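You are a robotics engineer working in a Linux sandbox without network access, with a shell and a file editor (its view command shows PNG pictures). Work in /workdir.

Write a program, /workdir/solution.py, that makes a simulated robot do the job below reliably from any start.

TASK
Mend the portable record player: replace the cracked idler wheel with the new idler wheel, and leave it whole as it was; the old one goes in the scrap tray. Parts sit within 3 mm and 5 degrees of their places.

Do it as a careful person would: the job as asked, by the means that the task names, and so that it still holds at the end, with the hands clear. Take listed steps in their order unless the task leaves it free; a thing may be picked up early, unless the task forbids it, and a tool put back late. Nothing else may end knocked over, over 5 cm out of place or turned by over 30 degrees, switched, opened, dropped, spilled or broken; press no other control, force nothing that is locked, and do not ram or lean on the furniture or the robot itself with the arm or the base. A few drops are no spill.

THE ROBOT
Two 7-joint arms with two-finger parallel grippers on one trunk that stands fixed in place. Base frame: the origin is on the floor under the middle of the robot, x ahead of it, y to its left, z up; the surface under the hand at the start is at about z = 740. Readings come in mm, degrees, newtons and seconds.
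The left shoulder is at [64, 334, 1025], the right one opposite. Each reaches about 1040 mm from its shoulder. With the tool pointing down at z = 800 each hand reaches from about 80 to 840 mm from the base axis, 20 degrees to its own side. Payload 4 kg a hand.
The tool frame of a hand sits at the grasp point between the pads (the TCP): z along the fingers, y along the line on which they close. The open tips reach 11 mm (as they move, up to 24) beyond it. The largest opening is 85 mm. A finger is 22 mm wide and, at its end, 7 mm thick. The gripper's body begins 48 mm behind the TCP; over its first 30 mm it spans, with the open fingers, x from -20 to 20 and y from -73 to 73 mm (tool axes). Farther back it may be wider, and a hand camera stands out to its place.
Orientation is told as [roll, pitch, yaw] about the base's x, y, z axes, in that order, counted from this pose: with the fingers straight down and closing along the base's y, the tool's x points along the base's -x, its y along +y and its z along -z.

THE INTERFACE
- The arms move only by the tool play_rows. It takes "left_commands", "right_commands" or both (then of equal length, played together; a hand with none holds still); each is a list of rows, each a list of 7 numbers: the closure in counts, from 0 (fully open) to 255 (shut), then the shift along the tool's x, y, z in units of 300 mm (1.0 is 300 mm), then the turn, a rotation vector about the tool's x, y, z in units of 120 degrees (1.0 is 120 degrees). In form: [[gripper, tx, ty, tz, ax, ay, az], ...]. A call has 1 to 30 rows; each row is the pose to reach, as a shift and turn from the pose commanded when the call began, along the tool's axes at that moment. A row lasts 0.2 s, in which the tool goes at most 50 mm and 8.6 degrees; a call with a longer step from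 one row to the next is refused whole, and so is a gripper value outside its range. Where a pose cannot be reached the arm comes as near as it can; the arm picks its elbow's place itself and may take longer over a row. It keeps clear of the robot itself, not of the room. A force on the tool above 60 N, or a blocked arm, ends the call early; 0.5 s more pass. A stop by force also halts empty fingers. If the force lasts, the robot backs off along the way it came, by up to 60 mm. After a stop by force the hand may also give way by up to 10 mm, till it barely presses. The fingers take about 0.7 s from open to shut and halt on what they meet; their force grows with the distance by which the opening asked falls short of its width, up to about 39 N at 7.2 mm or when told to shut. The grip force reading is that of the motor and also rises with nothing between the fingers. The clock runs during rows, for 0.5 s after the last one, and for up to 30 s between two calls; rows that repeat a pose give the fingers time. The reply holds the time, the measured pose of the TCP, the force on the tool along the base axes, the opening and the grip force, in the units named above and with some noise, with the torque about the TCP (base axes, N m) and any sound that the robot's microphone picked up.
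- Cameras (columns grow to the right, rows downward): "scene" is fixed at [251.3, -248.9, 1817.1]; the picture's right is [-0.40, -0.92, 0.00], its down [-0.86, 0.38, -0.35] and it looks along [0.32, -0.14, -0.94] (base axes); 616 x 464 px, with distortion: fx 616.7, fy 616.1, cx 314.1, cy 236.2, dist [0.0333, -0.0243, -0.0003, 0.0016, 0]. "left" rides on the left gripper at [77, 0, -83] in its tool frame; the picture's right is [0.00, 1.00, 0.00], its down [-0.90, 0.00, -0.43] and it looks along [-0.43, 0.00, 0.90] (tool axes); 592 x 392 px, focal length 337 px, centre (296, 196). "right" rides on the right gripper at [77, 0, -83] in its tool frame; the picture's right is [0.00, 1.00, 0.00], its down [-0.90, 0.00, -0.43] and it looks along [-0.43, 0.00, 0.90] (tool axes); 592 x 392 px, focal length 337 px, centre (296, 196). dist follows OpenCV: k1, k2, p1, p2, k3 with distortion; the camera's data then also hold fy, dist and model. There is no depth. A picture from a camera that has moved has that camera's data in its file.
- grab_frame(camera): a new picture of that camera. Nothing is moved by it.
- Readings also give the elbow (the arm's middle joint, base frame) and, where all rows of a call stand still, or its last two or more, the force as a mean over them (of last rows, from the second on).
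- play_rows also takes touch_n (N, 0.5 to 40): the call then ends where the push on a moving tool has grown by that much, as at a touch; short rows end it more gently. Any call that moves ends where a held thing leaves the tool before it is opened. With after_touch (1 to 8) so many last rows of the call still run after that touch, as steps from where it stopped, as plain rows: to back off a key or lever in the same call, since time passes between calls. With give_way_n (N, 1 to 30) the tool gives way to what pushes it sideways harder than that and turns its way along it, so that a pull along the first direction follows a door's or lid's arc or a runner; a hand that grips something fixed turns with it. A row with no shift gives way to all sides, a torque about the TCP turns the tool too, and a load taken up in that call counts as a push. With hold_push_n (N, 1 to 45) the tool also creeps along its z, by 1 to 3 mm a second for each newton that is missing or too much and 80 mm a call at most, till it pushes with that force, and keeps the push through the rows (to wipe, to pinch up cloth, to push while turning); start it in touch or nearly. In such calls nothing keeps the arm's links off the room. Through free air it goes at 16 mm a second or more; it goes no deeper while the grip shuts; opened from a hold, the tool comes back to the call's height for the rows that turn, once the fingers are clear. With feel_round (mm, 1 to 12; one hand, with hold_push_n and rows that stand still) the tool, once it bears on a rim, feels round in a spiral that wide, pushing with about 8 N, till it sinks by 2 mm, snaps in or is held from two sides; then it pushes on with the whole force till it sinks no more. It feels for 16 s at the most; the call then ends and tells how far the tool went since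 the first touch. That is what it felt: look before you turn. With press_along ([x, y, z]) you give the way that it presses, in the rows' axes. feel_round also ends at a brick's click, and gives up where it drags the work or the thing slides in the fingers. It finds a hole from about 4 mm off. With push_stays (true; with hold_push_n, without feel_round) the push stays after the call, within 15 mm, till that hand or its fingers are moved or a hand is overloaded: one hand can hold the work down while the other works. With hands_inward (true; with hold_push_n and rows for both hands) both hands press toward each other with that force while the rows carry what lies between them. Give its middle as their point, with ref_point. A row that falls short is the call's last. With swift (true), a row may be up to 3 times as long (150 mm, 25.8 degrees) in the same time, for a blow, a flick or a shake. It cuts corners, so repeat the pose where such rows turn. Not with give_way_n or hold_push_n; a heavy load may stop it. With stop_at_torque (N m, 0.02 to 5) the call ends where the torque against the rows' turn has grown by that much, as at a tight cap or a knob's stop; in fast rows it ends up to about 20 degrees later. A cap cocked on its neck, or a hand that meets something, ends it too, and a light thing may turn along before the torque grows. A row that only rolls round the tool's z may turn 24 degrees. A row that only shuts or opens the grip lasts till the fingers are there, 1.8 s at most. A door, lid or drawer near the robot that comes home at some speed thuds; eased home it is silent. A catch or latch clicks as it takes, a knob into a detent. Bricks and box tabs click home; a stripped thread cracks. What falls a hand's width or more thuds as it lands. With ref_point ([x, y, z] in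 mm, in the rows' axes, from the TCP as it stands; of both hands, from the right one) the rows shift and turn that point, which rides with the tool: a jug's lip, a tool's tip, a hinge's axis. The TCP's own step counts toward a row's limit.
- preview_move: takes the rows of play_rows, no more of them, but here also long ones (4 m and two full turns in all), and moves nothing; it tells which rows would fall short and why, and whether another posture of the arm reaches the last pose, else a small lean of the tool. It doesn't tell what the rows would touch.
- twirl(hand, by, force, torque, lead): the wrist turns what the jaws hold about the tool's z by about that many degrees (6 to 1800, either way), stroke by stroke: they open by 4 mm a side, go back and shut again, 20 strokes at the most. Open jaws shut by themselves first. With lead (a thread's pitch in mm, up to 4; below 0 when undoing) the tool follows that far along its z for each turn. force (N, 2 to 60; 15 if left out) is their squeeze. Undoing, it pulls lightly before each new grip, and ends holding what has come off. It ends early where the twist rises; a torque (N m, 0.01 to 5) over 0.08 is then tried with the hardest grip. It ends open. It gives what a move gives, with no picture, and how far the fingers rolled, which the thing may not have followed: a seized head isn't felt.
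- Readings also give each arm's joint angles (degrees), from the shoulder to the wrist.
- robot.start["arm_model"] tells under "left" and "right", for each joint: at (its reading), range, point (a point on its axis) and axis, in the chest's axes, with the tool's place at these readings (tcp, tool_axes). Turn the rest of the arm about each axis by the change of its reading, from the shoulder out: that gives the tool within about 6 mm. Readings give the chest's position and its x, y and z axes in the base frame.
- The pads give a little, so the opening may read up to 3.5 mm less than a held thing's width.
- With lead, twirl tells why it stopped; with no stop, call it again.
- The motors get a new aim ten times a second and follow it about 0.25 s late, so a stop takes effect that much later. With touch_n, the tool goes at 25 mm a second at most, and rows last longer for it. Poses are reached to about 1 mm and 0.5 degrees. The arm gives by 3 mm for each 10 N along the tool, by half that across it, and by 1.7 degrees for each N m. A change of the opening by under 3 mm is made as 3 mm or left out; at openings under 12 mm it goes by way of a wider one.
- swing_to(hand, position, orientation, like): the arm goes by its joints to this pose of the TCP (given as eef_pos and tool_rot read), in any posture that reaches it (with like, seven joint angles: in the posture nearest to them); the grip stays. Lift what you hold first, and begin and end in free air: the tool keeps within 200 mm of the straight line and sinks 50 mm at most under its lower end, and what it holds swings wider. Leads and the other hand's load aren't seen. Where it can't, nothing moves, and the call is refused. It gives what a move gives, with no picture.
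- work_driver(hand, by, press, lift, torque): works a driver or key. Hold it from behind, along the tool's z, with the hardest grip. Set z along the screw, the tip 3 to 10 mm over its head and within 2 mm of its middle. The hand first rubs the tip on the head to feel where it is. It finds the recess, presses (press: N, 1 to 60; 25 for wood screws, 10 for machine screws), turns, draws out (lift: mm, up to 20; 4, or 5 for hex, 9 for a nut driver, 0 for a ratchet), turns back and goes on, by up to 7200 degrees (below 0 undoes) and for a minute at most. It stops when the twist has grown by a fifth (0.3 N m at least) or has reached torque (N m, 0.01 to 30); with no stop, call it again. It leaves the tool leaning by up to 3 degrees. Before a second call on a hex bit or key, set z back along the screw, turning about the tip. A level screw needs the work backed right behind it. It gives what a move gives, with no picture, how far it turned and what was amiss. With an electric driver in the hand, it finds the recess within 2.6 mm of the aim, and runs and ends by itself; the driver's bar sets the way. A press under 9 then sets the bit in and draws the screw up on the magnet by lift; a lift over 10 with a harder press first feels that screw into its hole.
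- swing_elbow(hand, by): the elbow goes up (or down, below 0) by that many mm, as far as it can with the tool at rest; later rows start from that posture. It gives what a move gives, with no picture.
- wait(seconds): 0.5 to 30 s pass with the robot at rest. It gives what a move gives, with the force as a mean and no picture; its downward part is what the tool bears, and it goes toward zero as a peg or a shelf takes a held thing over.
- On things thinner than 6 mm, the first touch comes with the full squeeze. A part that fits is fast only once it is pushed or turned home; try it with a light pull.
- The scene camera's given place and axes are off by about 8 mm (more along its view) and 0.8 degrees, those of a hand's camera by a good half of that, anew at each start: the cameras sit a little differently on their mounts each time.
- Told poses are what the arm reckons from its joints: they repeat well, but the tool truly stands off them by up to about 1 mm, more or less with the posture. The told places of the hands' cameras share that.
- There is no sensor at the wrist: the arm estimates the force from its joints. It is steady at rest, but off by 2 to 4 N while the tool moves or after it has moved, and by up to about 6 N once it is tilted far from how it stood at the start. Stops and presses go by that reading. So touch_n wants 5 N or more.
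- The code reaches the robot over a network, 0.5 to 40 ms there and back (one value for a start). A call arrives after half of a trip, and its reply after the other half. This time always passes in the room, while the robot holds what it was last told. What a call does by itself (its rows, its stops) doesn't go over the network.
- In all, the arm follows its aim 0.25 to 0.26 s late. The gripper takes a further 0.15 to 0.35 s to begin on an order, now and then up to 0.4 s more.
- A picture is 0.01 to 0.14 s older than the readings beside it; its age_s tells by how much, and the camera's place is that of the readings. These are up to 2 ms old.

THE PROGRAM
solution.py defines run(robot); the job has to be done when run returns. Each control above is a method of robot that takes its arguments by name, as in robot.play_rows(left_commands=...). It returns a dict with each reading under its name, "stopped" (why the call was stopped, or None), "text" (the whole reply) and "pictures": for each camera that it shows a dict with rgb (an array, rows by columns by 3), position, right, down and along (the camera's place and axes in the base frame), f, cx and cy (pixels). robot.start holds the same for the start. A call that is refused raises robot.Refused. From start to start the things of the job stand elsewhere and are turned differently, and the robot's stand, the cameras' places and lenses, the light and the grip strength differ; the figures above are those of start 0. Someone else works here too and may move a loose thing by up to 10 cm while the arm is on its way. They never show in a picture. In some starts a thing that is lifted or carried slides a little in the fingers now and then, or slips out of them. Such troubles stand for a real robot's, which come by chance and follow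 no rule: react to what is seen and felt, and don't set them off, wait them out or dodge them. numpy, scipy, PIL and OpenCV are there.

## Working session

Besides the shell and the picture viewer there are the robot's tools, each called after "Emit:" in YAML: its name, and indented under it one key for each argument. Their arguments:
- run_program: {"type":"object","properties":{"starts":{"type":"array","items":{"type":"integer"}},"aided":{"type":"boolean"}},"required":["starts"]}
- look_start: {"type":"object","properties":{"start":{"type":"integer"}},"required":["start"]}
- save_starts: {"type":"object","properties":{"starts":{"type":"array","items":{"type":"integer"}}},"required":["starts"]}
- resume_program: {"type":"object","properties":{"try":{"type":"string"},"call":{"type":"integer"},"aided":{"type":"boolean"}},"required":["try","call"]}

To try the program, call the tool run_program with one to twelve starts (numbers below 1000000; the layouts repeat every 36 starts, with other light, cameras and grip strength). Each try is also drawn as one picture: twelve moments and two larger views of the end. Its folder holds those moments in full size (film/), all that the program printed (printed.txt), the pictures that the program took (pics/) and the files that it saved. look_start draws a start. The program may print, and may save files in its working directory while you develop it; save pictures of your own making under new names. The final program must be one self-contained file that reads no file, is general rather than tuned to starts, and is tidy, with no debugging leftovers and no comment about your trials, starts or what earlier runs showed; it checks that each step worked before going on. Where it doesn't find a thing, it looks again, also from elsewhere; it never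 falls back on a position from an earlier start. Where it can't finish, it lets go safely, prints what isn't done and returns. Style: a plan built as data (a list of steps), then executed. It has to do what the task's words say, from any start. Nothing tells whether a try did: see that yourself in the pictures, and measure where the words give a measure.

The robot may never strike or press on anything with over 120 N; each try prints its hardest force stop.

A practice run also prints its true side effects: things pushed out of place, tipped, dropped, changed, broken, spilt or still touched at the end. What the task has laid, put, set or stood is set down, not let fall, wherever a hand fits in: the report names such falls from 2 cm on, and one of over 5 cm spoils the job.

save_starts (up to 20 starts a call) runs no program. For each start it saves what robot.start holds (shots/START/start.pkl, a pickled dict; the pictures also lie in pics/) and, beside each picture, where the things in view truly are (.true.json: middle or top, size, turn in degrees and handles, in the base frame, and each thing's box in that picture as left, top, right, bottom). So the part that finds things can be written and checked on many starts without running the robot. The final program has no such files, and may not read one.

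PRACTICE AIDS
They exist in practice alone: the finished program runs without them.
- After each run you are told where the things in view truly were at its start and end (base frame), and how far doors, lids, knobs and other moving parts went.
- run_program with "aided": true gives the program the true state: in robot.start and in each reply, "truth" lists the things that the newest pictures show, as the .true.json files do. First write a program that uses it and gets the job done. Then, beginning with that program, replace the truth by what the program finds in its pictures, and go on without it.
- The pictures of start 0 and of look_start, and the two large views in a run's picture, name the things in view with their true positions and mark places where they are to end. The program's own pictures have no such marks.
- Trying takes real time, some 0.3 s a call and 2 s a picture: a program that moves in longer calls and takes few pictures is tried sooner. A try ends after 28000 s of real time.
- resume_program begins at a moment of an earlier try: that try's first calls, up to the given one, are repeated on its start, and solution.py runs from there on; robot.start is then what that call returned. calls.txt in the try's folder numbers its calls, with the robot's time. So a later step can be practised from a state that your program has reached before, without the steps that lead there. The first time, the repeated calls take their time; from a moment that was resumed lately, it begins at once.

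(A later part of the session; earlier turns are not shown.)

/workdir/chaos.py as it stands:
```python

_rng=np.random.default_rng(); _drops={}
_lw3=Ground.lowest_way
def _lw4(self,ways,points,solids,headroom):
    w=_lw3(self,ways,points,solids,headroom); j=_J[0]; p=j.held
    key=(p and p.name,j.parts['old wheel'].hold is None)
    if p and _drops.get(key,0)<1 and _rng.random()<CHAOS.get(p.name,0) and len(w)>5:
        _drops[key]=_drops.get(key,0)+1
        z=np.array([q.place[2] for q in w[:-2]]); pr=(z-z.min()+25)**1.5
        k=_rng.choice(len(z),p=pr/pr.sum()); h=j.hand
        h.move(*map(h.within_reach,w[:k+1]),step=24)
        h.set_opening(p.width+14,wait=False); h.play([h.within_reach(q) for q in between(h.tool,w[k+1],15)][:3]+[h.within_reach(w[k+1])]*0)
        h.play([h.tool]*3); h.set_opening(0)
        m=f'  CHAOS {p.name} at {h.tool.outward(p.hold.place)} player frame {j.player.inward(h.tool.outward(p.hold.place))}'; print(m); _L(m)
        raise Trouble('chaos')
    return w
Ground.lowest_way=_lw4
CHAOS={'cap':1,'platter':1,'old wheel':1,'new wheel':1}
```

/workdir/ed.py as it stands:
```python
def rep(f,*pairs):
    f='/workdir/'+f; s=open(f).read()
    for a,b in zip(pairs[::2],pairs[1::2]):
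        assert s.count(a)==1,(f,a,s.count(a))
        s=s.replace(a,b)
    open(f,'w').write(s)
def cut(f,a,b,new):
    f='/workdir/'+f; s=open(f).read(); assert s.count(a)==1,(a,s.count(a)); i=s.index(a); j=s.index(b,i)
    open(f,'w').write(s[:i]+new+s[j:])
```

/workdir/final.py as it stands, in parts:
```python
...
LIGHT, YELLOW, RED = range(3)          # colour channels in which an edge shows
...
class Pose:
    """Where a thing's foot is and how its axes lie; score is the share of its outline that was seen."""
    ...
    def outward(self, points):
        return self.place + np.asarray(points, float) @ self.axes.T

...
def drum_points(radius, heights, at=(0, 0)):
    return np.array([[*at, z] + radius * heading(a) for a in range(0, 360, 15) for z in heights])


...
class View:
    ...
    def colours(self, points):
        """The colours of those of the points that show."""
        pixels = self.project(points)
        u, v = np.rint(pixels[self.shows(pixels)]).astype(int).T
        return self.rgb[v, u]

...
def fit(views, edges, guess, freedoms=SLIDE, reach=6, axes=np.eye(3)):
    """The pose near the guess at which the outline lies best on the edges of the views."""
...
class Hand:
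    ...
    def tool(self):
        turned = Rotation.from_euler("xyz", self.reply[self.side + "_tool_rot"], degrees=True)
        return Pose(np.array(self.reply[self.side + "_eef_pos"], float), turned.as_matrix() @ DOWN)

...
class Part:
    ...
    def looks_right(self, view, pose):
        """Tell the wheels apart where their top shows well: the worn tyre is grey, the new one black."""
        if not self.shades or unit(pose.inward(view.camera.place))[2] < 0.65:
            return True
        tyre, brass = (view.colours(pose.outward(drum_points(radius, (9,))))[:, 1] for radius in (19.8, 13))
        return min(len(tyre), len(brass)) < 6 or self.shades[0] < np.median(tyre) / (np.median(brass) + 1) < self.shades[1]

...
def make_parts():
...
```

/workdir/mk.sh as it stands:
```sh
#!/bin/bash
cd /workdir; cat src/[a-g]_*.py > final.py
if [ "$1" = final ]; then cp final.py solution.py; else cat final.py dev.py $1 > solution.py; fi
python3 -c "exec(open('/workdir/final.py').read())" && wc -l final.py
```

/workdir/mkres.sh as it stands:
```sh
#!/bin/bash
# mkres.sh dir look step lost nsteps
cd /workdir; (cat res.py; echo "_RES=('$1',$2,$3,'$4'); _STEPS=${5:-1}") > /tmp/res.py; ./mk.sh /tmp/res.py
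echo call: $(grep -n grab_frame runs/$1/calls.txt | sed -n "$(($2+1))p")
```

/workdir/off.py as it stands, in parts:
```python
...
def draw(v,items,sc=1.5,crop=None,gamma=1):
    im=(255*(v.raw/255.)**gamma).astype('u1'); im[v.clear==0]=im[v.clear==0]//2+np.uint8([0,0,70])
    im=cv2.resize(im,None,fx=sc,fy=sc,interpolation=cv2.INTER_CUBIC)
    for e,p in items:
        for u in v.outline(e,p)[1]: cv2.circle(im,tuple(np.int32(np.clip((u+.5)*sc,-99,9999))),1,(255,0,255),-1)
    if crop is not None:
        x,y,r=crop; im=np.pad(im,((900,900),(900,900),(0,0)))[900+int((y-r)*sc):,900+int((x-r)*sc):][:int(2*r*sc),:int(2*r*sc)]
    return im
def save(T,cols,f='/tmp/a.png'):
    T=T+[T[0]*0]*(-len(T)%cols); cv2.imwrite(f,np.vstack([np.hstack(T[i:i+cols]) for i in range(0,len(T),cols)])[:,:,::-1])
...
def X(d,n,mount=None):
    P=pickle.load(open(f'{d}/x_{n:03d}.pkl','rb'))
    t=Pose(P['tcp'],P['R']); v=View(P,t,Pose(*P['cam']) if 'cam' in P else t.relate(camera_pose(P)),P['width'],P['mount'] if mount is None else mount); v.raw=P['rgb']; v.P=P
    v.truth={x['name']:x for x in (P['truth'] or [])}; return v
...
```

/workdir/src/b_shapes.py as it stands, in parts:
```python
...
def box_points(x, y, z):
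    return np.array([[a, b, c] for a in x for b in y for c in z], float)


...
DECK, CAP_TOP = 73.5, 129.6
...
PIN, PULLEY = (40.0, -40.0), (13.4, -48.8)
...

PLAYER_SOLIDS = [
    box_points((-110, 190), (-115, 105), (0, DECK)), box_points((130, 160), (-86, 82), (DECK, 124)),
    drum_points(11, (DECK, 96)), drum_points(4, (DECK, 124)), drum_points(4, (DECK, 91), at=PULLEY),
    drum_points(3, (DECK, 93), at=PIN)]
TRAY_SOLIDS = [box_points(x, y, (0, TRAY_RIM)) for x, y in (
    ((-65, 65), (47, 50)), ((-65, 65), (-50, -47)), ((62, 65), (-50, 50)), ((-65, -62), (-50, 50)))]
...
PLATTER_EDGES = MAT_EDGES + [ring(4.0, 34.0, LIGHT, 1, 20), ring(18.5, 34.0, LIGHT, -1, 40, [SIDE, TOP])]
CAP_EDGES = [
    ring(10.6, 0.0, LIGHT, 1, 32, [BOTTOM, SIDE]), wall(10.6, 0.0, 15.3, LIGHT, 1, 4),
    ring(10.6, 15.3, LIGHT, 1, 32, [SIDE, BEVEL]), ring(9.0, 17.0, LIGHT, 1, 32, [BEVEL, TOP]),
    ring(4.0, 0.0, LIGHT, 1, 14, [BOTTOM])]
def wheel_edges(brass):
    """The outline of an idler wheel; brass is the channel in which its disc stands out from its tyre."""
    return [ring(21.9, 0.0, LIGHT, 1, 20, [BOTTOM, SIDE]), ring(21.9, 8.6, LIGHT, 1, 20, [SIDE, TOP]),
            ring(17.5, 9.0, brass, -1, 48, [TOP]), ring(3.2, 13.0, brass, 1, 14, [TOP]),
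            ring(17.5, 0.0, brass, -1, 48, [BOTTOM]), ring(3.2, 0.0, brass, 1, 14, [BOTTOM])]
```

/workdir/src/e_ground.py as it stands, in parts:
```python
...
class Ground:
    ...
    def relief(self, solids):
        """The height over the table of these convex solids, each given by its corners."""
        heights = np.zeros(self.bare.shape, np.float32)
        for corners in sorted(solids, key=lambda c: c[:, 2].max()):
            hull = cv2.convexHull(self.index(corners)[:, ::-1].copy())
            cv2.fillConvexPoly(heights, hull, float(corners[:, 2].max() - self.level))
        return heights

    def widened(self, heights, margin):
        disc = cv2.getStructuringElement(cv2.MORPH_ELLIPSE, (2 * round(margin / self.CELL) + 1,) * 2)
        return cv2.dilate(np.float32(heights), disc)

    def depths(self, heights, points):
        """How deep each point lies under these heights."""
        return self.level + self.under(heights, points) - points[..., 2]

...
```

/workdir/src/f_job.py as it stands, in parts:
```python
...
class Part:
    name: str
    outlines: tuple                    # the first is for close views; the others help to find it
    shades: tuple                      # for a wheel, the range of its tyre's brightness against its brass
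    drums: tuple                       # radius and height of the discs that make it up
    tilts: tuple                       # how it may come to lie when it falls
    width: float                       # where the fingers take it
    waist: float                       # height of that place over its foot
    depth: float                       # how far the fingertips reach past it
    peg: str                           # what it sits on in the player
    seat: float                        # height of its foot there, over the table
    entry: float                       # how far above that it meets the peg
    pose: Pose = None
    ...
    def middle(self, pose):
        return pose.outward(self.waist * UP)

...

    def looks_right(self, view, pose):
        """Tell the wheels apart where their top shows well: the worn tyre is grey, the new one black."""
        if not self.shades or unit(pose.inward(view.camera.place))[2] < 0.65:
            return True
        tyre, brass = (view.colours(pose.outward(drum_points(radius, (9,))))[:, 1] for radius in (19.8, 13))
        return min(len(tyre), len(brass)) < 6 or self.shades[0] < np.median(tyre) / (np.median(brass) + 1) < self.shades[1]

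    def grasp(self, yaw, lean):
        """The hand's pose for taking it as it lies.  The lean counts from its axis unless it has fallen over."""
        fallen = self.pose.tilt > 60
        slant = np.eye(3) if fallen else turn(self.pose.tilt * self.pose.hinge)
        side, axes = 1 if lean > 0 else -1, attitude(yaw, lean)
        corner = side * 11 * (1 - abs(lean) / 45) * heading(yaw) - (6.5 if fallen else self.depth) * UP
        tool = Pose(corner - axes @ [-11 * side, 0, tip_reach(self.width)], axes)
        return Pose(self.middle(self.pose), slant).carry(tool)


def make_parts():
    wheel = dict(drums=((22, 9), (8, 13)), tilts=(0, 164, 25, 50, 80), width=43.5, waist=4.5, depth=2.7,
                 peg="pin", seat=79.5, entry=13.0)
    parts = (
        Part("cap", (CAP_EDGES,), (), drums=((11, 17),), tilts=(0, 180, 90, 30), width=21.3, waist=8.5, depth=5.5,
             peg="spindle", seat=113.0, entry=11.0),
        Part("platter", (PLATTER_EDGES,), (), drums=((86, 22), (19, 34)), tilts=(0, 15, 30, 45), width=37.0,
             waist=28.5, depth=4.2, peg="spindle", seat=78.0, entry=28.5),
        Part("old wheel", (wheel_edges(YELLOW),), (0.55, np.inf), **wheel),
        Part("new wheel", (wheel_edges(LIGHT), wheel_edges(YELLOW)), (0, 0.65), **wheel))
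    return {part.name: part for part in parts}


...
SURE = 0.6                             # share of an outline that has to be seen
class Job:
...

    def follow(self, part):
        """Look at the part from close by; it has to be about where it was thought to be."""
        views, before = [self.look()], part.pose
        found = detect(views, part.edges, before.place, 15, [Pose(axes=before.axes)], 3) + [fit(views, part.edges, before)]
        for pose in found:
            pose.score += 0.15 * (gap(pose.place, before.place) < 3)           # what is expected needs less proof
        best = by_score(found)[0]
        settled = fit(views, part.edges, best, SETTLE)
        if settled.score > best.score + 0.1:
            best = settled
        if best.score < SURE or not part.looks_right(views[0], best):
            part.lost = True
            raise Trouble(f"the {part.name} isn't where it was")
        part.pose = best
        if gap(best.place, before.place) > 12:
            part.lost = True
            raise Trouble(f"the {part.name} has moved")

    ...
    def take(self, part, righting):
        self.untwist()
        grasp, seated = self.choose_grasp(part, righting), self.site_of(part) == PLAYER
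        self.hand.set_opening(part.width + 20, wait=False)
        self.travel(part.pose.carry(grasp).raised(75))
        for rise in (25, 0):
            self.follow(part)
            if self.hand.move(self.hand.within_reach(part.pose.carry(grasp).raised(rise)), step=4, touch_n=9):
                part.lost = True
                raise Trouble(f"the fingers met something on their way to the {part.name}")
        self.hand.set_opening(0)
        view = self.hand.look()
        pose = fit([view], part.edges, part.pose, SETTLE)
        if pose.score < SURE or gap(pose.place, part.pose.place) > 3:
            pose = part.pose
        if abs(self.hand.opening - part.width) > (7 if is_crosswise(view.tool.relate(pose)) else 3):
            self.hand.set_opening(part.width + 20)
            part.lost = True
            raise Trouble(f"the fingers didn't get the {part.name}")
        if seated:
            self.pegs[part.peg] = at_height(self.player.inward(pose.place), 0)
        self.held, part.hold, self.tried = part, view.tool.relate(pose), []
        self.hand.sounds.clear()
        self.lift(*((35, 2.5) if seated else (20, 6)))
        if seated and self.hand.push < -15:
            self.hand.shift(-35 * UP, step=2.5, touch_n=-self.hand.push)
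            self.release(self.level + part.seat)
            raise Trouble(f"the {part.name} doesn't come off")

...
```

Emit:
run_program:
  starts: [36,37,38,39,41,42,43,44]
  aided: true

```text
start 36: the program ran to its end; ended at 743 s after 319 calls; force stops 0; side effects: none; picture: runs/023_start36/film.png
truly, at the start (base frame, mm): portable record player middle [500.0, -496.0, 801.0], turned -107.0 degrees; new idler wheel middle [558.0, -260.0, 746.0], turned -90.0 degrees; silver platter middle [517.0, -459.0, 835.0], turned -107.0 degrees; spindle cap middle [517.0, -459.0, 861.0], turned -107.0 degrees; idler scrap top [632.0, -795.0, 744.0], turned -52.0 degrees
truly, at the end (base frame, mm): portable record player middle [500.0, -496.0, 801.0], turned -107.0 degrees; new idler wheel middle [467.0, -486.0, 825.0], turned -98.0 degrees; silver platter middle [516.0, -459.0, 835.0], turned -148.0 degrees; spindle cap middle [517.0, -459.0, 861.0], turned 43.0 degrees; cracked idler wheel middle [631.0, -795.0, 750.0], turned 170.0 degrees; idler scrap top [632.0, -795.0, 744.0], turned -52.0 degrees; leaflet middle [902.0, -452.0, 873.0], turned -90.0 degrees
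  CHAOS cap at [ 547.5 -399.4  856.3] player frame [-66.3  11.9 116.4]
pull the cap off and lay it aside: chaos
  inspect cap  [ 540.9 -410.7  840.9] err [ 0.1 -0.3 -0.4] tilt 0/0
  slid cap [-0.2  0.  -1.3] 0.0
  CHAOS platter at [ 508.3 -347.3  879.9] player frame [-104.5  -40.9  140. ]
lift the platter off and lay it aside: chaos
  inspect platter  [ 475.  -297.4  780.2] err [0.6 0.5 0.8] tilt 28/29
  CHAOS old wheel at [ 546.9 -532.8  832. ] player frame [61.3 50.7 92.1]
put the old wheel in the scrap tray: chaos
  inspect old wheel  [ 539.  -530.2  813.4] err [-0.  -0.8  0.1] tilt 0/0
  CHAOS new wheel at [ 467.4 -485.1  878.6] player frame [ 39.2 -39.3 138.7]
fit the new wheel: chaos
  inspect new wheel  [ 467.5 -478.   831.8] err [ 0.2  0.1 -0.2] tilt 8/9
  CHAOS platter at [ 511.2 -383.4  879.8] player frame [-70.9 -27.5 139.9]
put the platter back: chaos
  inspect platter  [ 546.6 -291.3  778.7] err [ 0.2 -0.   0.2] tilt 27/27
  CHAOS cap at [ 585.4 -345.3  828.8] player frame [-129.1   32.2   88.9]
put the cap back: chaos
  inspect cap  [ 593.6 -344.6  739.9] err [ 0.4 -0.4 -0.4] tilt 0/0
put the cap back: the cap isn't where it was
  inspect cap  [ 593.7 -344.7  739.9] err [ 0.3 -0.3 -0.4] tilt 0/0
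The player is mended and whole; the old wheel is in the scrap tray.

start 37: the program ran to its end; ended at 857 s after 315 calls; force stops 0; side effects: none; picture: runs/023_start37/film.png
truly, at the start (base frame, mm): portable record player middle [559.0, -484.0, 801.0], turned -118.0 degrees; new idler wheel middle [634.0, -217.0, 746.0], turned 16.0 degrees; silver platter middle [582.0, -451.0, 835.0], turned -118.0 degrees; spindle cap middle [582.0, -451.0, 861.0], turned -118.0 degrees; idler scrap top [618.0, -836.0, 744.0], turned -60.0 degrees
truly, at the end (base frame, mm): portable record player middle [558.0, -484.0, 801.0], turned -118.0 degrees; new idler wheel middle [527.0, -467.0, 825.0], turned 16.0 degrees; silver platter middle [581.0, -451.0, 835.0], turned -173.0 degrees; spindle cap middle [476.0, -367.0, 748.0], turned -132.0 degrees; cracked idler wheel middle [619.0, -835.0, 750.0], turned -49.0 degrees; idler scrap top [618.0, -836.0, 744.0], turned -60.0 degrees; leaflet middle [890.0, -436.0, 873.0], turned -96.0 degrees
  !  ['heard: thud']
  CHAOS cap at [ 469.1 -356.5  829.4] player frame [ -31.  -143.8   89.5]
pull the cap off and lay it aside: chaos
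  inspect cap  [ 476.  -367.   739.9] err [-0.  -0.  -0.4] tilt 0/0
  CHAOS platter at [ 581.9 -431.4  879.7] player frame [-17.2  -9.1 139.8]
lift the platter off and lay it aside: chaos
  inspect platter  [ 583.9 -426.   838.5] err [-0.8  0.   0.2] tilt 17/17
  CHAOS old wheel at [ 644.  -584.5  832.1] player frame [ 89.6 117.   92.2]
put the old wheel in the scrap tray: chaos
  inspect old wheel  [ 667.6 -595.7  752.9] err [-0.6 -0.3 -0.4] tilt 180/180
  inspect old wheel  [ 619.7 -835.3  756.9] err [-0.7  0.3 -0.4] tilt 180/180
  CHAOS new wheel at [ 528.  -466.9  854.4] player frame [ 39.4 -40.4 114.5]
fit the new wheel: chaos
  inspect new wheel  [ 528.4 -457.1  831.6] err [-0.4  0.2 -1. ] tilt 8/8
  CHAOS platter at [ 586.4 -354.2  879.5] player frame [-87.6 -41.  139.6]
put the platter back: chaos
  inspect platter  [ 586.2 -300.9  783.6] err [-0.  -0.5 -0.3] tilt 31/31
put the cap back: the cap isn't where it was
  inspect cap  [ 476.  -366.8  739.9] err [-0.  -0.2 -0.4] tilt 0/0
put the cap back: the cap isn't where it was
  inspect cap  [ 476.  -366.9  739.9] err [-0.  -0.1 -0.4] tilt 0/0
put the cap back: the cap isn't where it was
  inspect cap  [ 476.1 -366.7  739.9] err [-0.1 -0.3 -0.4] tilt 0/0
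put the cap back: the cap isn't where it was
  inspect cap  [ 475.9 -366.8  739.9] err [ 0.1 -0.2 -0.4] tilt 0/0
put the cap back: the cap isn't where it was
Not done: put the cap back; press the cap home; check the player and withdraw

start 38: the program ran to its end; ended at 917 s after 381 calls; force stops 0; side effects: none; picture: runs/023_start38/film.png
truly, at the start (base frame, mm): portable record player middle [571.0, -453.0, 801.0], turned -105.0 degrees; new idler wheel middle [679.0, -186.0, 746.0], turned -116.0 degrees; silver platter middle [586.0, -416.0, 835.0], turned -105.0 degrees; spindle cap middle [586.0, -416.0, 861.0], turned -105.0 degrees; idler scrap top [573.0, -797.0, 744.0], turned -104.0 degrees
truly, at the end (base frame, mm): portable record player middle [571.0, -453.0, 801.0], turned -105.0 degrees; new idler wheel middle [537.0, -443.0, 825.0], turned -116.0 degrees; silver platter middle [586.0, -415.0, 835.0], turned -143.0 degrees; spindle cap middle [586.0, -415.0, 861.0], turned -166.0 degrees; cracked idler wheel middle [573.0, -797.0, 750.0], turned -154.0 degrees; idler scrap top [574.0, -798.0, 744.0], turned -104.0 degrees; leaflet middle [901.0, -453.0, 873.0], turned -90.0 degrees
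  CHAOS cap at [ 582.8 -432.9  879.7] player frame [ 17.8   1.5 139.9]
pull the cap off and lay it aside: chaos
  inspect cap  [ 572.4 -466.1  857.8] err [ 0.6  0.1 -0.3] tilt 180/180
  inspect cap  [ 444.1 -701.5  750.9] err [-0.5 -0.3 -0.8] tilt 90/90
pull the cap off and lay it aside: the cap doesn't lie right on the table
  CHAOS platter at [ 586.2 -325.7  880.1] player frame [-86.5 -23.7 140.3]
lift the platter off and lay it aside: chaos
  inspect platter  [ 593.4 -240.8  779. ] err [ 0.5 -0.7 -0.2] tilt 27/27
  CHAOS old wheel at [ 514.6 -654.9  797.3] player frame [250.   -5.3  57.5]
put the old wheel in the scrap tray: chaos
  inspect old wheel  [ 502.1 -645.3  739.8] err [-0.1 -0.7 -0.3] tilt 0/0
  CHAOS new wheel at [ 663.4 -195.2  760. ] player frame [-232.8   16.    20.2]
fit the new wheel: chaos
  inspect new wheel  [ 669.9 -192.7  739.8] err [ 0.1 -0.3 -0.3] tilt 0/0
  CHAOS platter at [ 586.  -415.   879.7] player frame [ -0.4  -0.2 139.9]
put the platter back: chaos
  inspect platter  [ 602.7 -347.9  824.3] err [-0.1  0.   0.5] tilt 17/17
  CHAOS cap at [ 585.6 -415.6  879.8] player frame [  0.3  -0.3 140. ]
put the cap back: chaos
  inspect cap  [ 561.2 -467.4  857.8] err [-0.2 -0.6 -0.3] tilt 180/180
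put the cap back: the cap sat askew in the hand and has to be taken afresh
  inspect cap  [ 570.2 -198.7  750.8] err [ 0.4  0.1 -0.8] tilt 90/90
put the cap back: the cap sat askew in the hand and has to be taken afresh
The player is mended and whole; the old wheel is in the scrap tray.

start 39: the program ran to its end; ended at 976 s after 396 calls; force stops 0; side effects: none; picture: runs/023_start39/film.png
truly, at the start (base frame, mm): portable record player middle [627.0, -427.0, 801.0], turned -120.0 degrees; new idler wheel middle [672.0, -118.0, 746.0], turned 19.0 degrees; silver platter middle [651.0, -395.0, 835.0], turned -120.0 degrees; spindle cap middle [651.0, -395.0, 861.0], turned -120.0 degrees; idler scrap top [616.0, -762.0, 744.0], turned -100.0 degrees
truly, at the end (base frame, mm): portable record player middle [627.0, -427.0, 801.0], turned -120.0 degrees; new idler wheel middle [596.0, -409.0, 825.0], turned -51.0 degrees; silver platter middle [651.0, -395.0, 835.0], turned -65.0 degrees; spindle cap middle [651.0, -395.0, 861.0], turned -176.0 degrees; cracked idler wheel middle [616.0, -750.0, 750.0], turned -146.0 degrees; idler scrap top [616.0, -762.0, 744.0], turned -100.0 degrees; leaflet middle [912.0, -486.0, 873.0], turned -90.0 degrees
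  CHAOS cap at [ 544.3 -342.3  855.9] player frame [   6.9 -118.1  116.1]
pull the cap off and lay it aside: chaos
  inspect cap  [ 604.  -206.9  756.8] err [ 0.   0.9 -0.3] tilt 180/180
  slid cap [ 0.3  0.2 -1.3] 0.1
  inspect cap  [ 466.6 -329.1  756.8] 
pull the cap off and lay it aside: the cap doesn't lie right on the table
  inspect cap  [ 470.2 -297.8  750.9] err [ 1.2  0.2 -0.8] tilt 90/90
pull the cap off and lay it aside: the cap doesn't lie right on the table
  CHAOS platter at [ 541.7 -240.3  829.2] player frame [ -80.3 -171.    89.4]
lift the platter off and lay it aside: chaos
  inspect platter  [ 561.  -258.1  781.5] err [0.4 0.9 0.6] tilt 29/29
  CHAOS old wheel at [ 615.7 -761.2  786. ] player frame [335.2 151.8  46.2]
put the old wheel in the scrap tray: chaos
  inspect old wheel  [ 615.4 -750.1  743.8] err [ 0.6  0.1 -0.3] tilt 0/0
  CHAOS new wheel at [ 595.8 -409.7  848.2] player frame [ 39.8 -39.9 108.4]
fit the new wheel: chaos
  inspect new wheel  [ 585.9 -406.   825.9] err [0.1 0.7 0.7] tilt 35/35
  CHAOS platter at [ 660.8 -343.7  880.3] player frame [-49.7 -16.3 140.5]
put the platter back: chaos
  inspect platter  [ 671.1 -327.6  824.5] err [0.3 0.2 0.3] tilt 18/17
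  CHAOS cap at [ 650.8 -395.3  879.8] player frame [  0.1   0.7 140. ]
put the cap back: chaos
  inspect cap  [ 617.1 -337.5  857.8] err [-0.1  0.5 -0.3] tilt 180/180
put the cap back: the cap sat askew in the hand and has to be taken afresh
  inspect cap  [ 465.1 -303.4  750.8] err [ 0.5 -0.1 -0.8] tilt 90/90
put the cap back: the cap sat askew in the hand and has to be taken afresh
The player is mended and whole; the old wheel is in the scrap tray.

start 41: the program ran to its end; ended at 826 s after 332 calls; force stops 0; side effects: none; picture: runs/023_start41/film.png
truly, at the start (base frame, mm): portable record player middle [619.0, -524.0, 801.0], turned -48.0 degrees; new idler wheel middle [670.0, -122.0, 746.0], turned -86.0 degrees; silver platter middle [595.0, -491.0, 835.0], turned -48.0 degrees; spindle cap middle [595.0, -491.0, 861.0], turned -48.0 degrees; idler scrap top [672.0, -855.0, 744.0], turned -102.0 degrees; scrap tray middle [672.0, -855.0, 755.0], turned -102.0 degrees
truly, at the end (base frame, mm): portable record player middle [618.0, -524.0, 801.0], turned -48.0 degrees; new idler wheel middle [592.0, -548.0, 825.0], turned -95.0 degrees; silver platter middle [595.0, -491.0, 835.0], turned -30.0 degrees; spindle cap middle [595.0, -491.0, 861.0], turned -26.0 degrees; cracked idler wheel middle [674.0, -856.0, 750.0], turned -165.0 degrees; idler scrap top [673.0, -855.0, 744.0], turned -102.0 degrees; leaflet middle [953.0, -417.0, 873.0], turned -89.0 degrees
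  CHAOS cap at [ 696.9 -324.7  765.3] player frame [-54.6 186.9  25.3]
pull the cap off and lay it aside: chaos
  inspect cap  [ 702. -333.  740.] err [ 0.   0.  -0.5] tilt 0/0
  CHAOS platter at [ 565.2 -441.   879.8] player frame [-57.2  11.3 139.8]
lift the platter off and lay it aside: chaos
  inspect platter  [ 553.  -435.5  824.6] err [ 0.4 -0.3  0.2] tilt 17/17
  CHAOS old wheel at [ 619.8 -801.9  792.7] player frame [ 246.6 -191.1   52.7]
put the old wheel in the scrap tray: chaos
  inspect old wheel  [ 602.6 -795.7  753. ] err [-0.6 -0.3 -0.5] tilt 180/180
  inspect old wheel  [ 674.6 -855.3  757. ] err [-0.6 -0.7 -0.5] tilt 180/180
  CHAOS new wheel at [ 609.  -513.1  879.5] player frame [ 25.6  -4.8 139.5]
fit the new wheel: chaos
  inspect new wheel  [ 608.  -507.1  827.2] err [-0.4 -0.6  0.7] tilt 38/39
fit the new wheel: the new wheel sat askew in the hand and has to be taken afresh
  ! stopped in row 3 (right hand): it sank and bears again, or is held from two sides; the commanded pose is now the measure ['the right tool went since the first touch: [-0.3, -0.1, -11.6]']
  CHAOS platter at [ 591.  -472.8  880.1] player frame [-16.3   9.  140.1]
put the platter back: chaos
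  inspect platter  [ 588.7 -468.2  838.7] err [-0.1 -0.5  0. ] tilt 17/17
  CHAOS cap at [ 607.6 -480.5  880.3] player frame [  0.6  16.1 140.3]
put the cap back: chaos
  inspect cap  [ 612.1 -480.7  852.1] err [ 0.1 -0.5 -1. ] tilt 91/90
put the cap back: the cap sat askew in the hand and has to be taken afresh
The player is mended and whole; the old wheel is in the scrap tray.

start 42: the program ran to its end; ended at 779 s after 344 calls; force stops 0; side effects: none; picture: runs/023_start42/film.png
truly, at the start (base frame, mm): portable record player middle [493.0, -328.0, 801.0], turned -91.0 degrees; new idler wheel middle [762.0, -211.0, 746.0], turned 93.0 degrees; silver platter middle [498.0, -288.0, 835.0], turned -91.0 degrees; spindle cap middle [498.0, -288.0, 861.0], turned -91.0 degrees; idler scrap top [539.0, -727.0, 744.0], turned -67.0 degrees
truly, at the end (base frame, mm): portable record player middle [493.0, -328.0, 801.0], turned -91.0 degrees; new idler wheel middle [458.0, -327.0, 825.0], turned 107.0 degrees; silver platter middle [498.0, -288.0, 835.0], turned -98.0 degrees; spindle cap middle [498.0, -288.0, 861.0], turned -100.0 degrees; cracked idler wheel middle [539.0, -727.0, 750.0], turned -115.0 degrees; idler scrap top [540.0, -728.0, 744.0], turned -67.0 degrees; leaflet middle [784.0, -500.0, 873.0], turned -100.0 degrees
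  CHAOS cap at [ 502.8 -325.1  880. ] player frame [ 37.1   4.9 139.9]
pull the cap off and lay it aside: chaos
  inspect cap  [ 502.8 -319.6  841.1] err [-0.8  0.6 -0.6] tilt 0/0
  slid cap [ 0.2  0.1 -1.3] 0.0
  CHAOS platter at [ 491.1 -192.9  880.6] player frame [-95.   -8.4 140.5]
lift the platter off and lay it aside: chaos
  inspect platter  [ 498.4 -103.4  775.8] err [-0.5  0.4 -0.2] tilt 25/25
  CHAOS old wheel at [ 446.5 -462.6  880.2] player frame [175.2 -49.8 140.1]
put the old wheel in the scrap tray: chaos
  inspect old wheel  [ 441.  -537.4  740.1] err [-0.   0.4 -0.6] tilt 0/0
  slid old wheel [-0.2  0.  -2.9] 0.3
  CHAOS new wheel at [601.6 -98.9 779.3] player frame [-190.2  101.    39.2]
fit the new wheel: chaos
  inspect new wheel  [ 602.7 -106.6  759.1] err [-0.8  0.3 -0.4] tilt 60/60
fit the new wheel: the new wheel sat askew in the hand and has to be taken afresh
  CHAOS platter at [ 536.5 -110.1  829.3] player frame [-178.3   36.    89.2]
put the platter back: chaos
  inspect platter  [537.  -84.8 740.1] err [ 0.  -0.2 -0.1] tilt 0/0
put the platter back: the part has slipped out of the fingers
  inspect platter  [548.6 -86.4 740.1] err [-0.6 -0.6 -0.1] tilt 0/0
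  CHAOS cap at [ 502.  -323.8  880.3] player frame [ 35.8   4.1 140.2]
put the cap back: chaos
  inspect cap  [ 501.8 -332.2  841.1] err [ 0.2  0.2 -0.6] tilt 0/0
  slid cap [ 0.1  0.  -3.2] 0.0
The player is mended and whole; the old wheel is in the scrap tray.

start 43: the program ran to its end; ended at 723 s after 303 calls; force stops 0; side effects: none; picture: runs/023_start43/film.png
truly, at the start (base frame, mm): portable record player middle [508.0, -380.0, 801.0], turned -75.0 degrees; new idler wheel middle [571.0, -135.0, 746.0], turned 115.0 degrees; silver platter middle [502.0, -340.0, 835.0], turned -75.0 degrees; spindle cap middle [502.0, -340.0, 861.0], turned -75.0 degrees; idler scrap top [625.0, -816.0, 744.0], turned -69.0 degrees
truly, at the end (base frame, mm): portable record player middle [507.0, -380.0, 801.0], turned -75.0 degrees; new idler wheel middle [473.0, -389.0, 825.0], turned 113.0 degrees; silver platter middle [502.0, -341.0, 835.0], turned -118.0 degrees; spindle cap middle [502.0, -340.0, 861.0], turned -59.0 degrees; cracked idler wheel middle [625.0, -816.0, 750.0], turned 86.0 degrees; idler scrap top [625.0, -816.0, 744.0], turned -69.0 degrees; leaflet middle [817.0, -483.0, 873.0], turned -91.0 degrees
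  CHAOS cap at [ 641.9 -212.7  801.5] player frame [-87.8 168.9  61.7]
pull the cap off and lay it aside: chaos
  inspect cap  [ 632.8 -215.8  739.8] err [ 0.2  0.8 -0.3] tilt 0/0
  CHAOS platter at [ 455.  -256.9  879.9] player frame [-93.3 -23.  140.1]
lift the platter off and lay it aside: chaos
  inspect platter  [ 438.4 -188.5  779.7] err [-0.3  0.8  1.3] tilt 28/29
  CHAOS old wheel at [ 477.9 -508.2  880.1] player frame [155.4 -65.7 140.3]
put the old wheel in the scrap tray: chaos
  inspect old wheel  [ 477.2 -500.4  858.6] err [ 0.8  0.4 -1.1] tilt 0/0
  CHAOS new wheel at [ 535.6 -151.9  760.9] player frame [-174.    81.9   21.1]
fit the new wheel: chaos
  inspect new wheel  [ 546.9 -147.3  739.8] err [ 0.1  1.3 -0.3] tilt 0/0
put the platter back: the platter isn't where it was
  inspect platter  [413.3 -75.7 739.8] err [-0.3  0.7  0.2] tilt 0/0
  CHAOS platter at [ 501.1 -341.1  879.7] player frame [ -0.   -0.2 139.9]
put the platter back: chaos
  inspect platter  [ 501.6 -341.5  844.8] err [0.  1.3 0.4] tilt 22/22
  CHAOS cap at [ 524.8 -299.8  879.2] player frame [-33.8  33.4 139.4]
put the cap back: chaos
  inspect cap  [ 540.2 -283.7  840.8] err [ 0.8  0.7 -0.3] tilt 0/0
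The player is mended and whole; the old wheel is in the scrap tray.

start 44: the program ran to its end; ended at 1145 s after 459 calls; force stops 0; side effects: none; picture: runs/023_start44/film.png
truly, at the start (base frame, mm): portable record player middle [597.0, -290.0, 801.0], turned -147.0 degrees; new idler wheel middle [697.0, -49.0, 746.0], turned -86.0 degrees; silver platter middle [634.0, -272.0, 835.0], turned -147.0 degrees; spindle cap middle [634.0, -272.0, 861.0], turned -147.0 degrees; idler scrap top [746.0, -660.0, 744.0], turned -101.0 degrees; scrap tray middle [746.0, -660.0, 755.0], turned -101.0 degrees
truly, at the end (base frame, mm): portable record player middle [597.0, -290.0, 801.0], turned -147.0 degrees; new idler wheel middle [578.0, -260.0, 825.0], turned -154.0 degrees; silver platter middle [634.0, -272.0, 835.0], turned 81.0 degrees; spindle cap middle [634.0, -272.0, 861.0], turned 13.0 degrees; cracked idler wheel middle [746.0, -659.0, 750.0], turned -175.0 degrees; idler scrap top [746.0, -660.0, 744.0], turned -101.0 degrees; leaflet middle [941.0, -342.0, 873.0], turned -95.0 degrees
  CHAOS cap at [ 659.6 -352.9  855.1] player frame [ 22.3  82.  115.2]
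pull the cap off and lay it aside: chaos
  inspect cap  [ 653.6 -333.1  840.9] err [-0.6  0.1 -0.4] tilt 0/0
  slid cap [-0.1  0.  -1.3] 0.1
  CHAOS platter at [ 620.5 -142.3  852. ] player frame [ -59.3 -116.1  112.1]
lift the platter off and lay it aside: chaos
  inspect platter  [ 606.4 -125.8  784.7] err [-0.5 -0.6 -0.2] tilt 31/32
  slid platter [ 0.  -0.3  1.7] 0.7
  CHAOS old wheel at [ 593.5 -295.7  852.1] player frame [ 46.7  -2.  112.2]
put the old wheel in the scrap tray: chaos
  inspect old wheel  [ 592.  -287.6  813.4] err [ 0.  -0.4  2.1] tilt 0/3
  slid old wheel [ 0.9 -0.2 -2.5] 1.9
  CHAOS new wheel at [ 612.6 -199.6  846.7] player frame [-21.4 -72.3 106.8]
fit the new wheel: chaos
  inspect new wheel  [ 613.9 -197.4  813.4] err [ 0.1 -0.6  0.1] tilt 0/0
fit the new wheel: the new wheel isn't where it was
  inspect new wheel  [ 578.8 -259.7  819.4] err [-0.8 -0.3 -0.9] tilt 0/0
  !  ['heard: thud']
  CHAOS platter at [608.  -43.8 829.4] player frame [-102.3 -205.6   89.5]
put the platter back: chaos
  inspect platter  [620.7 -37.5 739.9] err [ 0.3 -0.5  0.1] tilt 0/0
  CHAOS cap at [ 633.6 -272.1  879.7] player frame [  0.3   0.  139.8]
put the cap back: chaos
  inspect cap  [ 660.8 -313.   857.9] err [ 0.2 -0.  -0.4] tilt 180/180
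put the cap back: the cap sat askew in the hand and has to be taken afresh
  inspect cap  [ 513.  -121.6  751.8] err [-0.5 -1.5 -1.3] tilt 93/90
put the cap back: the cap sat askew in the hand and has to be taken afresh
  slid cap [ 1.8 -0.4 -2.6] 0.0
put the cap back: the cap didn't go down on the spindle
  inspect cap  [ 512.3 -113.6  756.9] err [-0.3 -0.4 -0.4] tilt 180/180
put the cap back: the cap sat askew in the hand and has to be taken afresh
  inspect cap  [ 505.5 -110.6  750.9] err [-0.   0.  -0.9] tilt 90/90
  slid cap [ 0.2 -0.  -2. ] 0.2
put the cap back: the cap sat askew in the hand and has to be taken afresh
The player is mended and whole; the old wheel is in the scrap tray.
```

```bash
cd /workdir && grep -nE "chosen|X follow" runs/023_start37/log.txt | tail -12 | cut -c1-150; grep -n -B12 "X follow the new" runs/023_start44/log.txt | cut -c1-170; grep -n -B8 "X follow the cap" runs/023_start36/log.txt | cut -c1-170;  grep -n -B3 "X follow the cap" runs/023_start37/log.txt | grep look
```

```text
402:     chosen [496.4 -91.8 786.8] yaw 44 lean 0 
458:     chosen [ 591.3 -277.6  824. ] yaw 78 lean 31 
491:     chosen [ 474.7 -366.2  768.1] yaw 151 lean 8 
496:  X follow the cap isn't where it was
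530:     chosen [ 474.7 -366.1  768.1] yaw 151 lean 8 
539:  X follow the cap isn't where it was
573:     chosen [ 474.7 -366.1  768.1] yaw 151 lean 8 
582:  X follow the cap isn't where it was
616:     chosen [ 474.9 -366.   768.1] yaw 151 lean 8 
621:  X follow the cap isn't where it was
655:     chosen [ 474.6 -366.1  768.1] yaw 151 lean 8 
660:  X follow the cap isn't where it was
399-      way 20 len 10 low [107 107 107 107 109 109 109 109 109 114]
400-      play 477.2 12  [ 579.3 -259.3  877.1] 23 w 44.1 F [0.1, 0.5, -1.5] J [  32   43   43   85  -31   64 -140]  
401-      look 66 [ 579.3 -259.3  877.1] held err [-0.  -0.2 -0.2] tilt 1/0.5
402-  > check_hold
403-  > slip_on new wheel
404-      play 478.7 4 {'touch_n': 9} [ 579.6 -259.2  864.1] 23 w 44.1 F [1.5, 0.0, 0.5] J [  32   44   42   86  -32   62 -140]  
405-      play 483.2 22 {'touch_n': 8} [ 579.7 -259.3  841.7] 23 w 44.1 F [-0.6, -1.6, 1.6] J [  31   46   41   88  -34   59 -138] stopped in row 20 (right hand): the for
406-  > release 819.4
407-      play 484.3 2  [ 579.7 -259.3  841.7] 23 w 53.6 F [-0.1, -1.6, 1.1] J [  31   46   41   88  -34   59 -138]  
408-      play 486.2 7  [ 579.5 -258.8  881.7] 23 w 53.6 F [-0.8, -1.9, -0.6] J [  32   43   43   86  -31   64 -140]  
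409-  > follow new wheel
410-      look 67 [ 579.5 -258.8  881.7] 
411:  X follow the new wheel isn't where it was
556-  > take cap
557-  > untwist
558-  > easiest 21.3 41.3
559-     chosen [ 593.6 -344.6  766.8] yaw 74 lean 0 
560-      way 21 len 10 low [155 155 155 131 129 129 129 129 129  91]
561-      play 651.5 12  [ 592.9 -345.3  841.9] 74 w 41.2 F [1.7, 1.0, -0.1] J [ 30  54  60  86 -48  69 -68]  
562-  > follow cap
563-      look 91 [ 592.9 -345.3  841.9] 
564:  X follow the cap isn't where it was
495-      look 82 [ 473.7 -366.4  843.3] 
538-      look 90 [ 474.6 -366.3  792.8] 
581-      look 98 [ 474.5 -365.4  792.8] 
620-      look 105 [ 474.8 -366.   843.6] 
659-      look 112 [ 474.6 -366.   843.1] 
```

```bash
cd /workdir && cat > /tmp/s.py <<'E'
from off import *
T=[]; P=make_parts()
for d,n,name in (('023_start37',82,'cap'),('023_start37',90,'cap'),('023_start44',67,'new wheel'),('023_start36',91,'cap')):
    v=X('runs/'+d,n); pose=Pose(*v.P['parts'][name]); p=P[name]
    f=fit([v],p.edges,pose); tyre, brass = (v.colours(f.outward(drum_points(radius, (9,))))[:, 1] for radius in (19.8, 13))
    print(d,n,f.score,f.place-pose.place,p.looks_right(v,f),np.median(tyre),np.median(brass))
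    v.clear[:]=1; T.append(draw(v,[(p.edges,pose)],1.1,gamma=.8))
save(T,2)
E
python3 -c "exec(open('/tmp/s.py').read())"
```

```text
023_start37 82 0.425 [-0.33  0.28  0.  ] True 153.89688 110.68684
023_start37 90 0.075 [-0.15 -0.43  0.  ] True 118.127945 135.50696
023_start44 67 0.8780487804878049 [-0.05  0.45  0.  ] False 35.295876 52.01403
023_start36 91 0.375 [-0.07  0.09  0.  ] True 140.45383 122.29892
```

View /tmp/a.png

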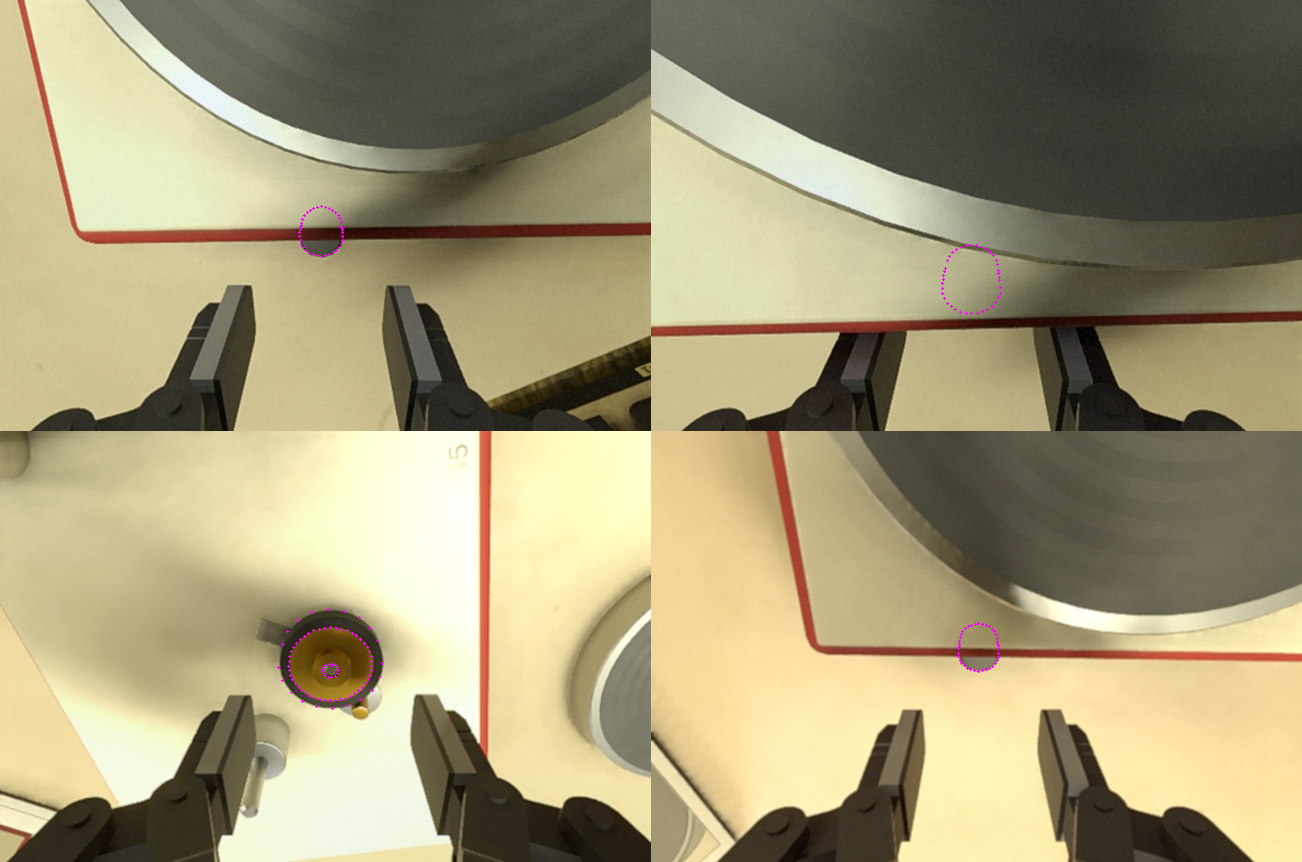

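```bash
cd /workdir && cat > /tmp/p.py <<'E'
from ed import *
cut('src/e_ground.py' if 'def looks_right' in open('/workdir/src/e_ground.py').read() else 'src/f_job.py','    def looks_right(','    def grasp(','')
rep('src/f_job.py','''    shades: tuple                      # for a wheel, the range of its tyre's brightness against its brass
''','',
'Part("cap", (CAP_EDGES,), (), drums','Part("cap", (CAP_EDGES,), drums',
'Part("platter", (PLATTER_EDGES,), (), drums','Part("platter", (PLATTER_EDGES,), drums',
'(wheel_edges(YELLOW),), (0.55, np.inf), **wheel','(wheel_edges(YELLOW),), **wheel',
'wheel_edges(YELLOW)), (0, 0.65), **wheel','wheel_edges(YELLOW)), **wheel',
'if best.score < SURE or not part.looks_right(views[0], best):','if best.score < SURE:',
'''    def follow(self, part):''','''    def is_in_sight(self, part):
        """Whether neither the player's body nor the tray stands between the camera and the part."""
        walls = [self.player.outward(BODY)] + [self.tray.outward(corners) for corners in TRAY_SOLIDS]
        sightline = np.linspace(part.middle(part.pose), self.hand.tool.outward(self.hand.camera.place), 50)
        return self.ground.depths(self.ground.widened(self.ground.relief(walls), 8), sightline).max() < 0

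    def follow(self, part):''',
'''        for rise in (25, 0):
            self.follow(part)
''','''        for rise in (25, 0):
            if self.is_in_sight(part):
                self.follow(part)
''')
rep('src/b_shapes.py','''PLAYER_SOLIDS = [
    box_points((-110, 190), (-115, 105), (0, DECK)), box_points((130, 160), (-86, 82), (DECK, 124)),
    drum_points(11, (DECK, 96)), drum_points(4, (DECK, 124)), drum_points(4, (DECK, 91), at=PULLEY),
    drum_points(3, (DECK, 93), at=PIN)]
''','''BODY = box_points((-110, 190), (-115, 105), (0, DECK))
TONE_ARM = box_points((130, 160), (-86, 82), (DECK, 124))
PLAYER_SOLIDS = [BODY, TONE_ARM, drum_points(11, (DECK, 96)), drum_points(4, (DECK, 124)),
                 drum_points(4, (DECK, 91), at=PULLEY), drum_points(3, (DECK, 93), at=PIN)]
''')
E
python3 -c "exec(open('/tmp/p.py').read())" && ./mkres.sh 023_start37 82 8 cap 3
```

```text
1364 final.py
call: 246:246 638.0 s grab_frame
```

Emit:
resume_program:
  try: "runs/023_start37"
  call: 246
  aided: true

```text
start 37: the program ran to its end; ended at 773 s after 59 calls; force stops 0; side effects: none; picture: runs/024_start37/film.png
truly, at the start (base frame, mm): portable record player middle [559.0, -484.0, 801.0], turned -118.0 degrees; new idler wheel middle [634.0, -217.0, 746.0], turned 16.0 degrees; silver platter middle [582.0, -451.0, 835.0], turned -118.0 degrees; spindle cap middle [582.0, -451.0, 861.0], turned -118.0 degrees; idler scrap top [618.0, -836.0, 744.0], turned -60.0 degrees
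truly, at the end (base frame, mm): portable record player middle [558.0, -484.0, 801.0], turned -118.0 degrees; new idler wheel middle [527.0, -467.0, 825.0], turned 16.0 degrees; silver platter middle [581.0, -451.0, 835.0], turned -173.0 degrees; spindle cap middle [581.0, -450.0, 861.0], turned -112.0 degrees; cracked idler wheel middle [619.0, -835.0, 750.0], turned -49.0 degrees; idler scrap top [618.0, -836.0, 744.0], turned -60.0 degrees; leaflet middle [890.0, -436.0, 873.0], turned -96.0 degrees
  inspect cap  [ 476.2 -367.   739.9] err [-0.2  0.  -0.4] tilt 0/0
  slid cap [-0.4  0.  -0.1] 0.0
put the cap back: the cap sat askew in the hand and has to be taken afresh
ok
```

```bash
cd /workdir && ./mk.sh chaos.py && df -h /workdir | tail -1
```

```text
1364 final.py
/dev/vda        252G  6.3G   75G   8% /
```

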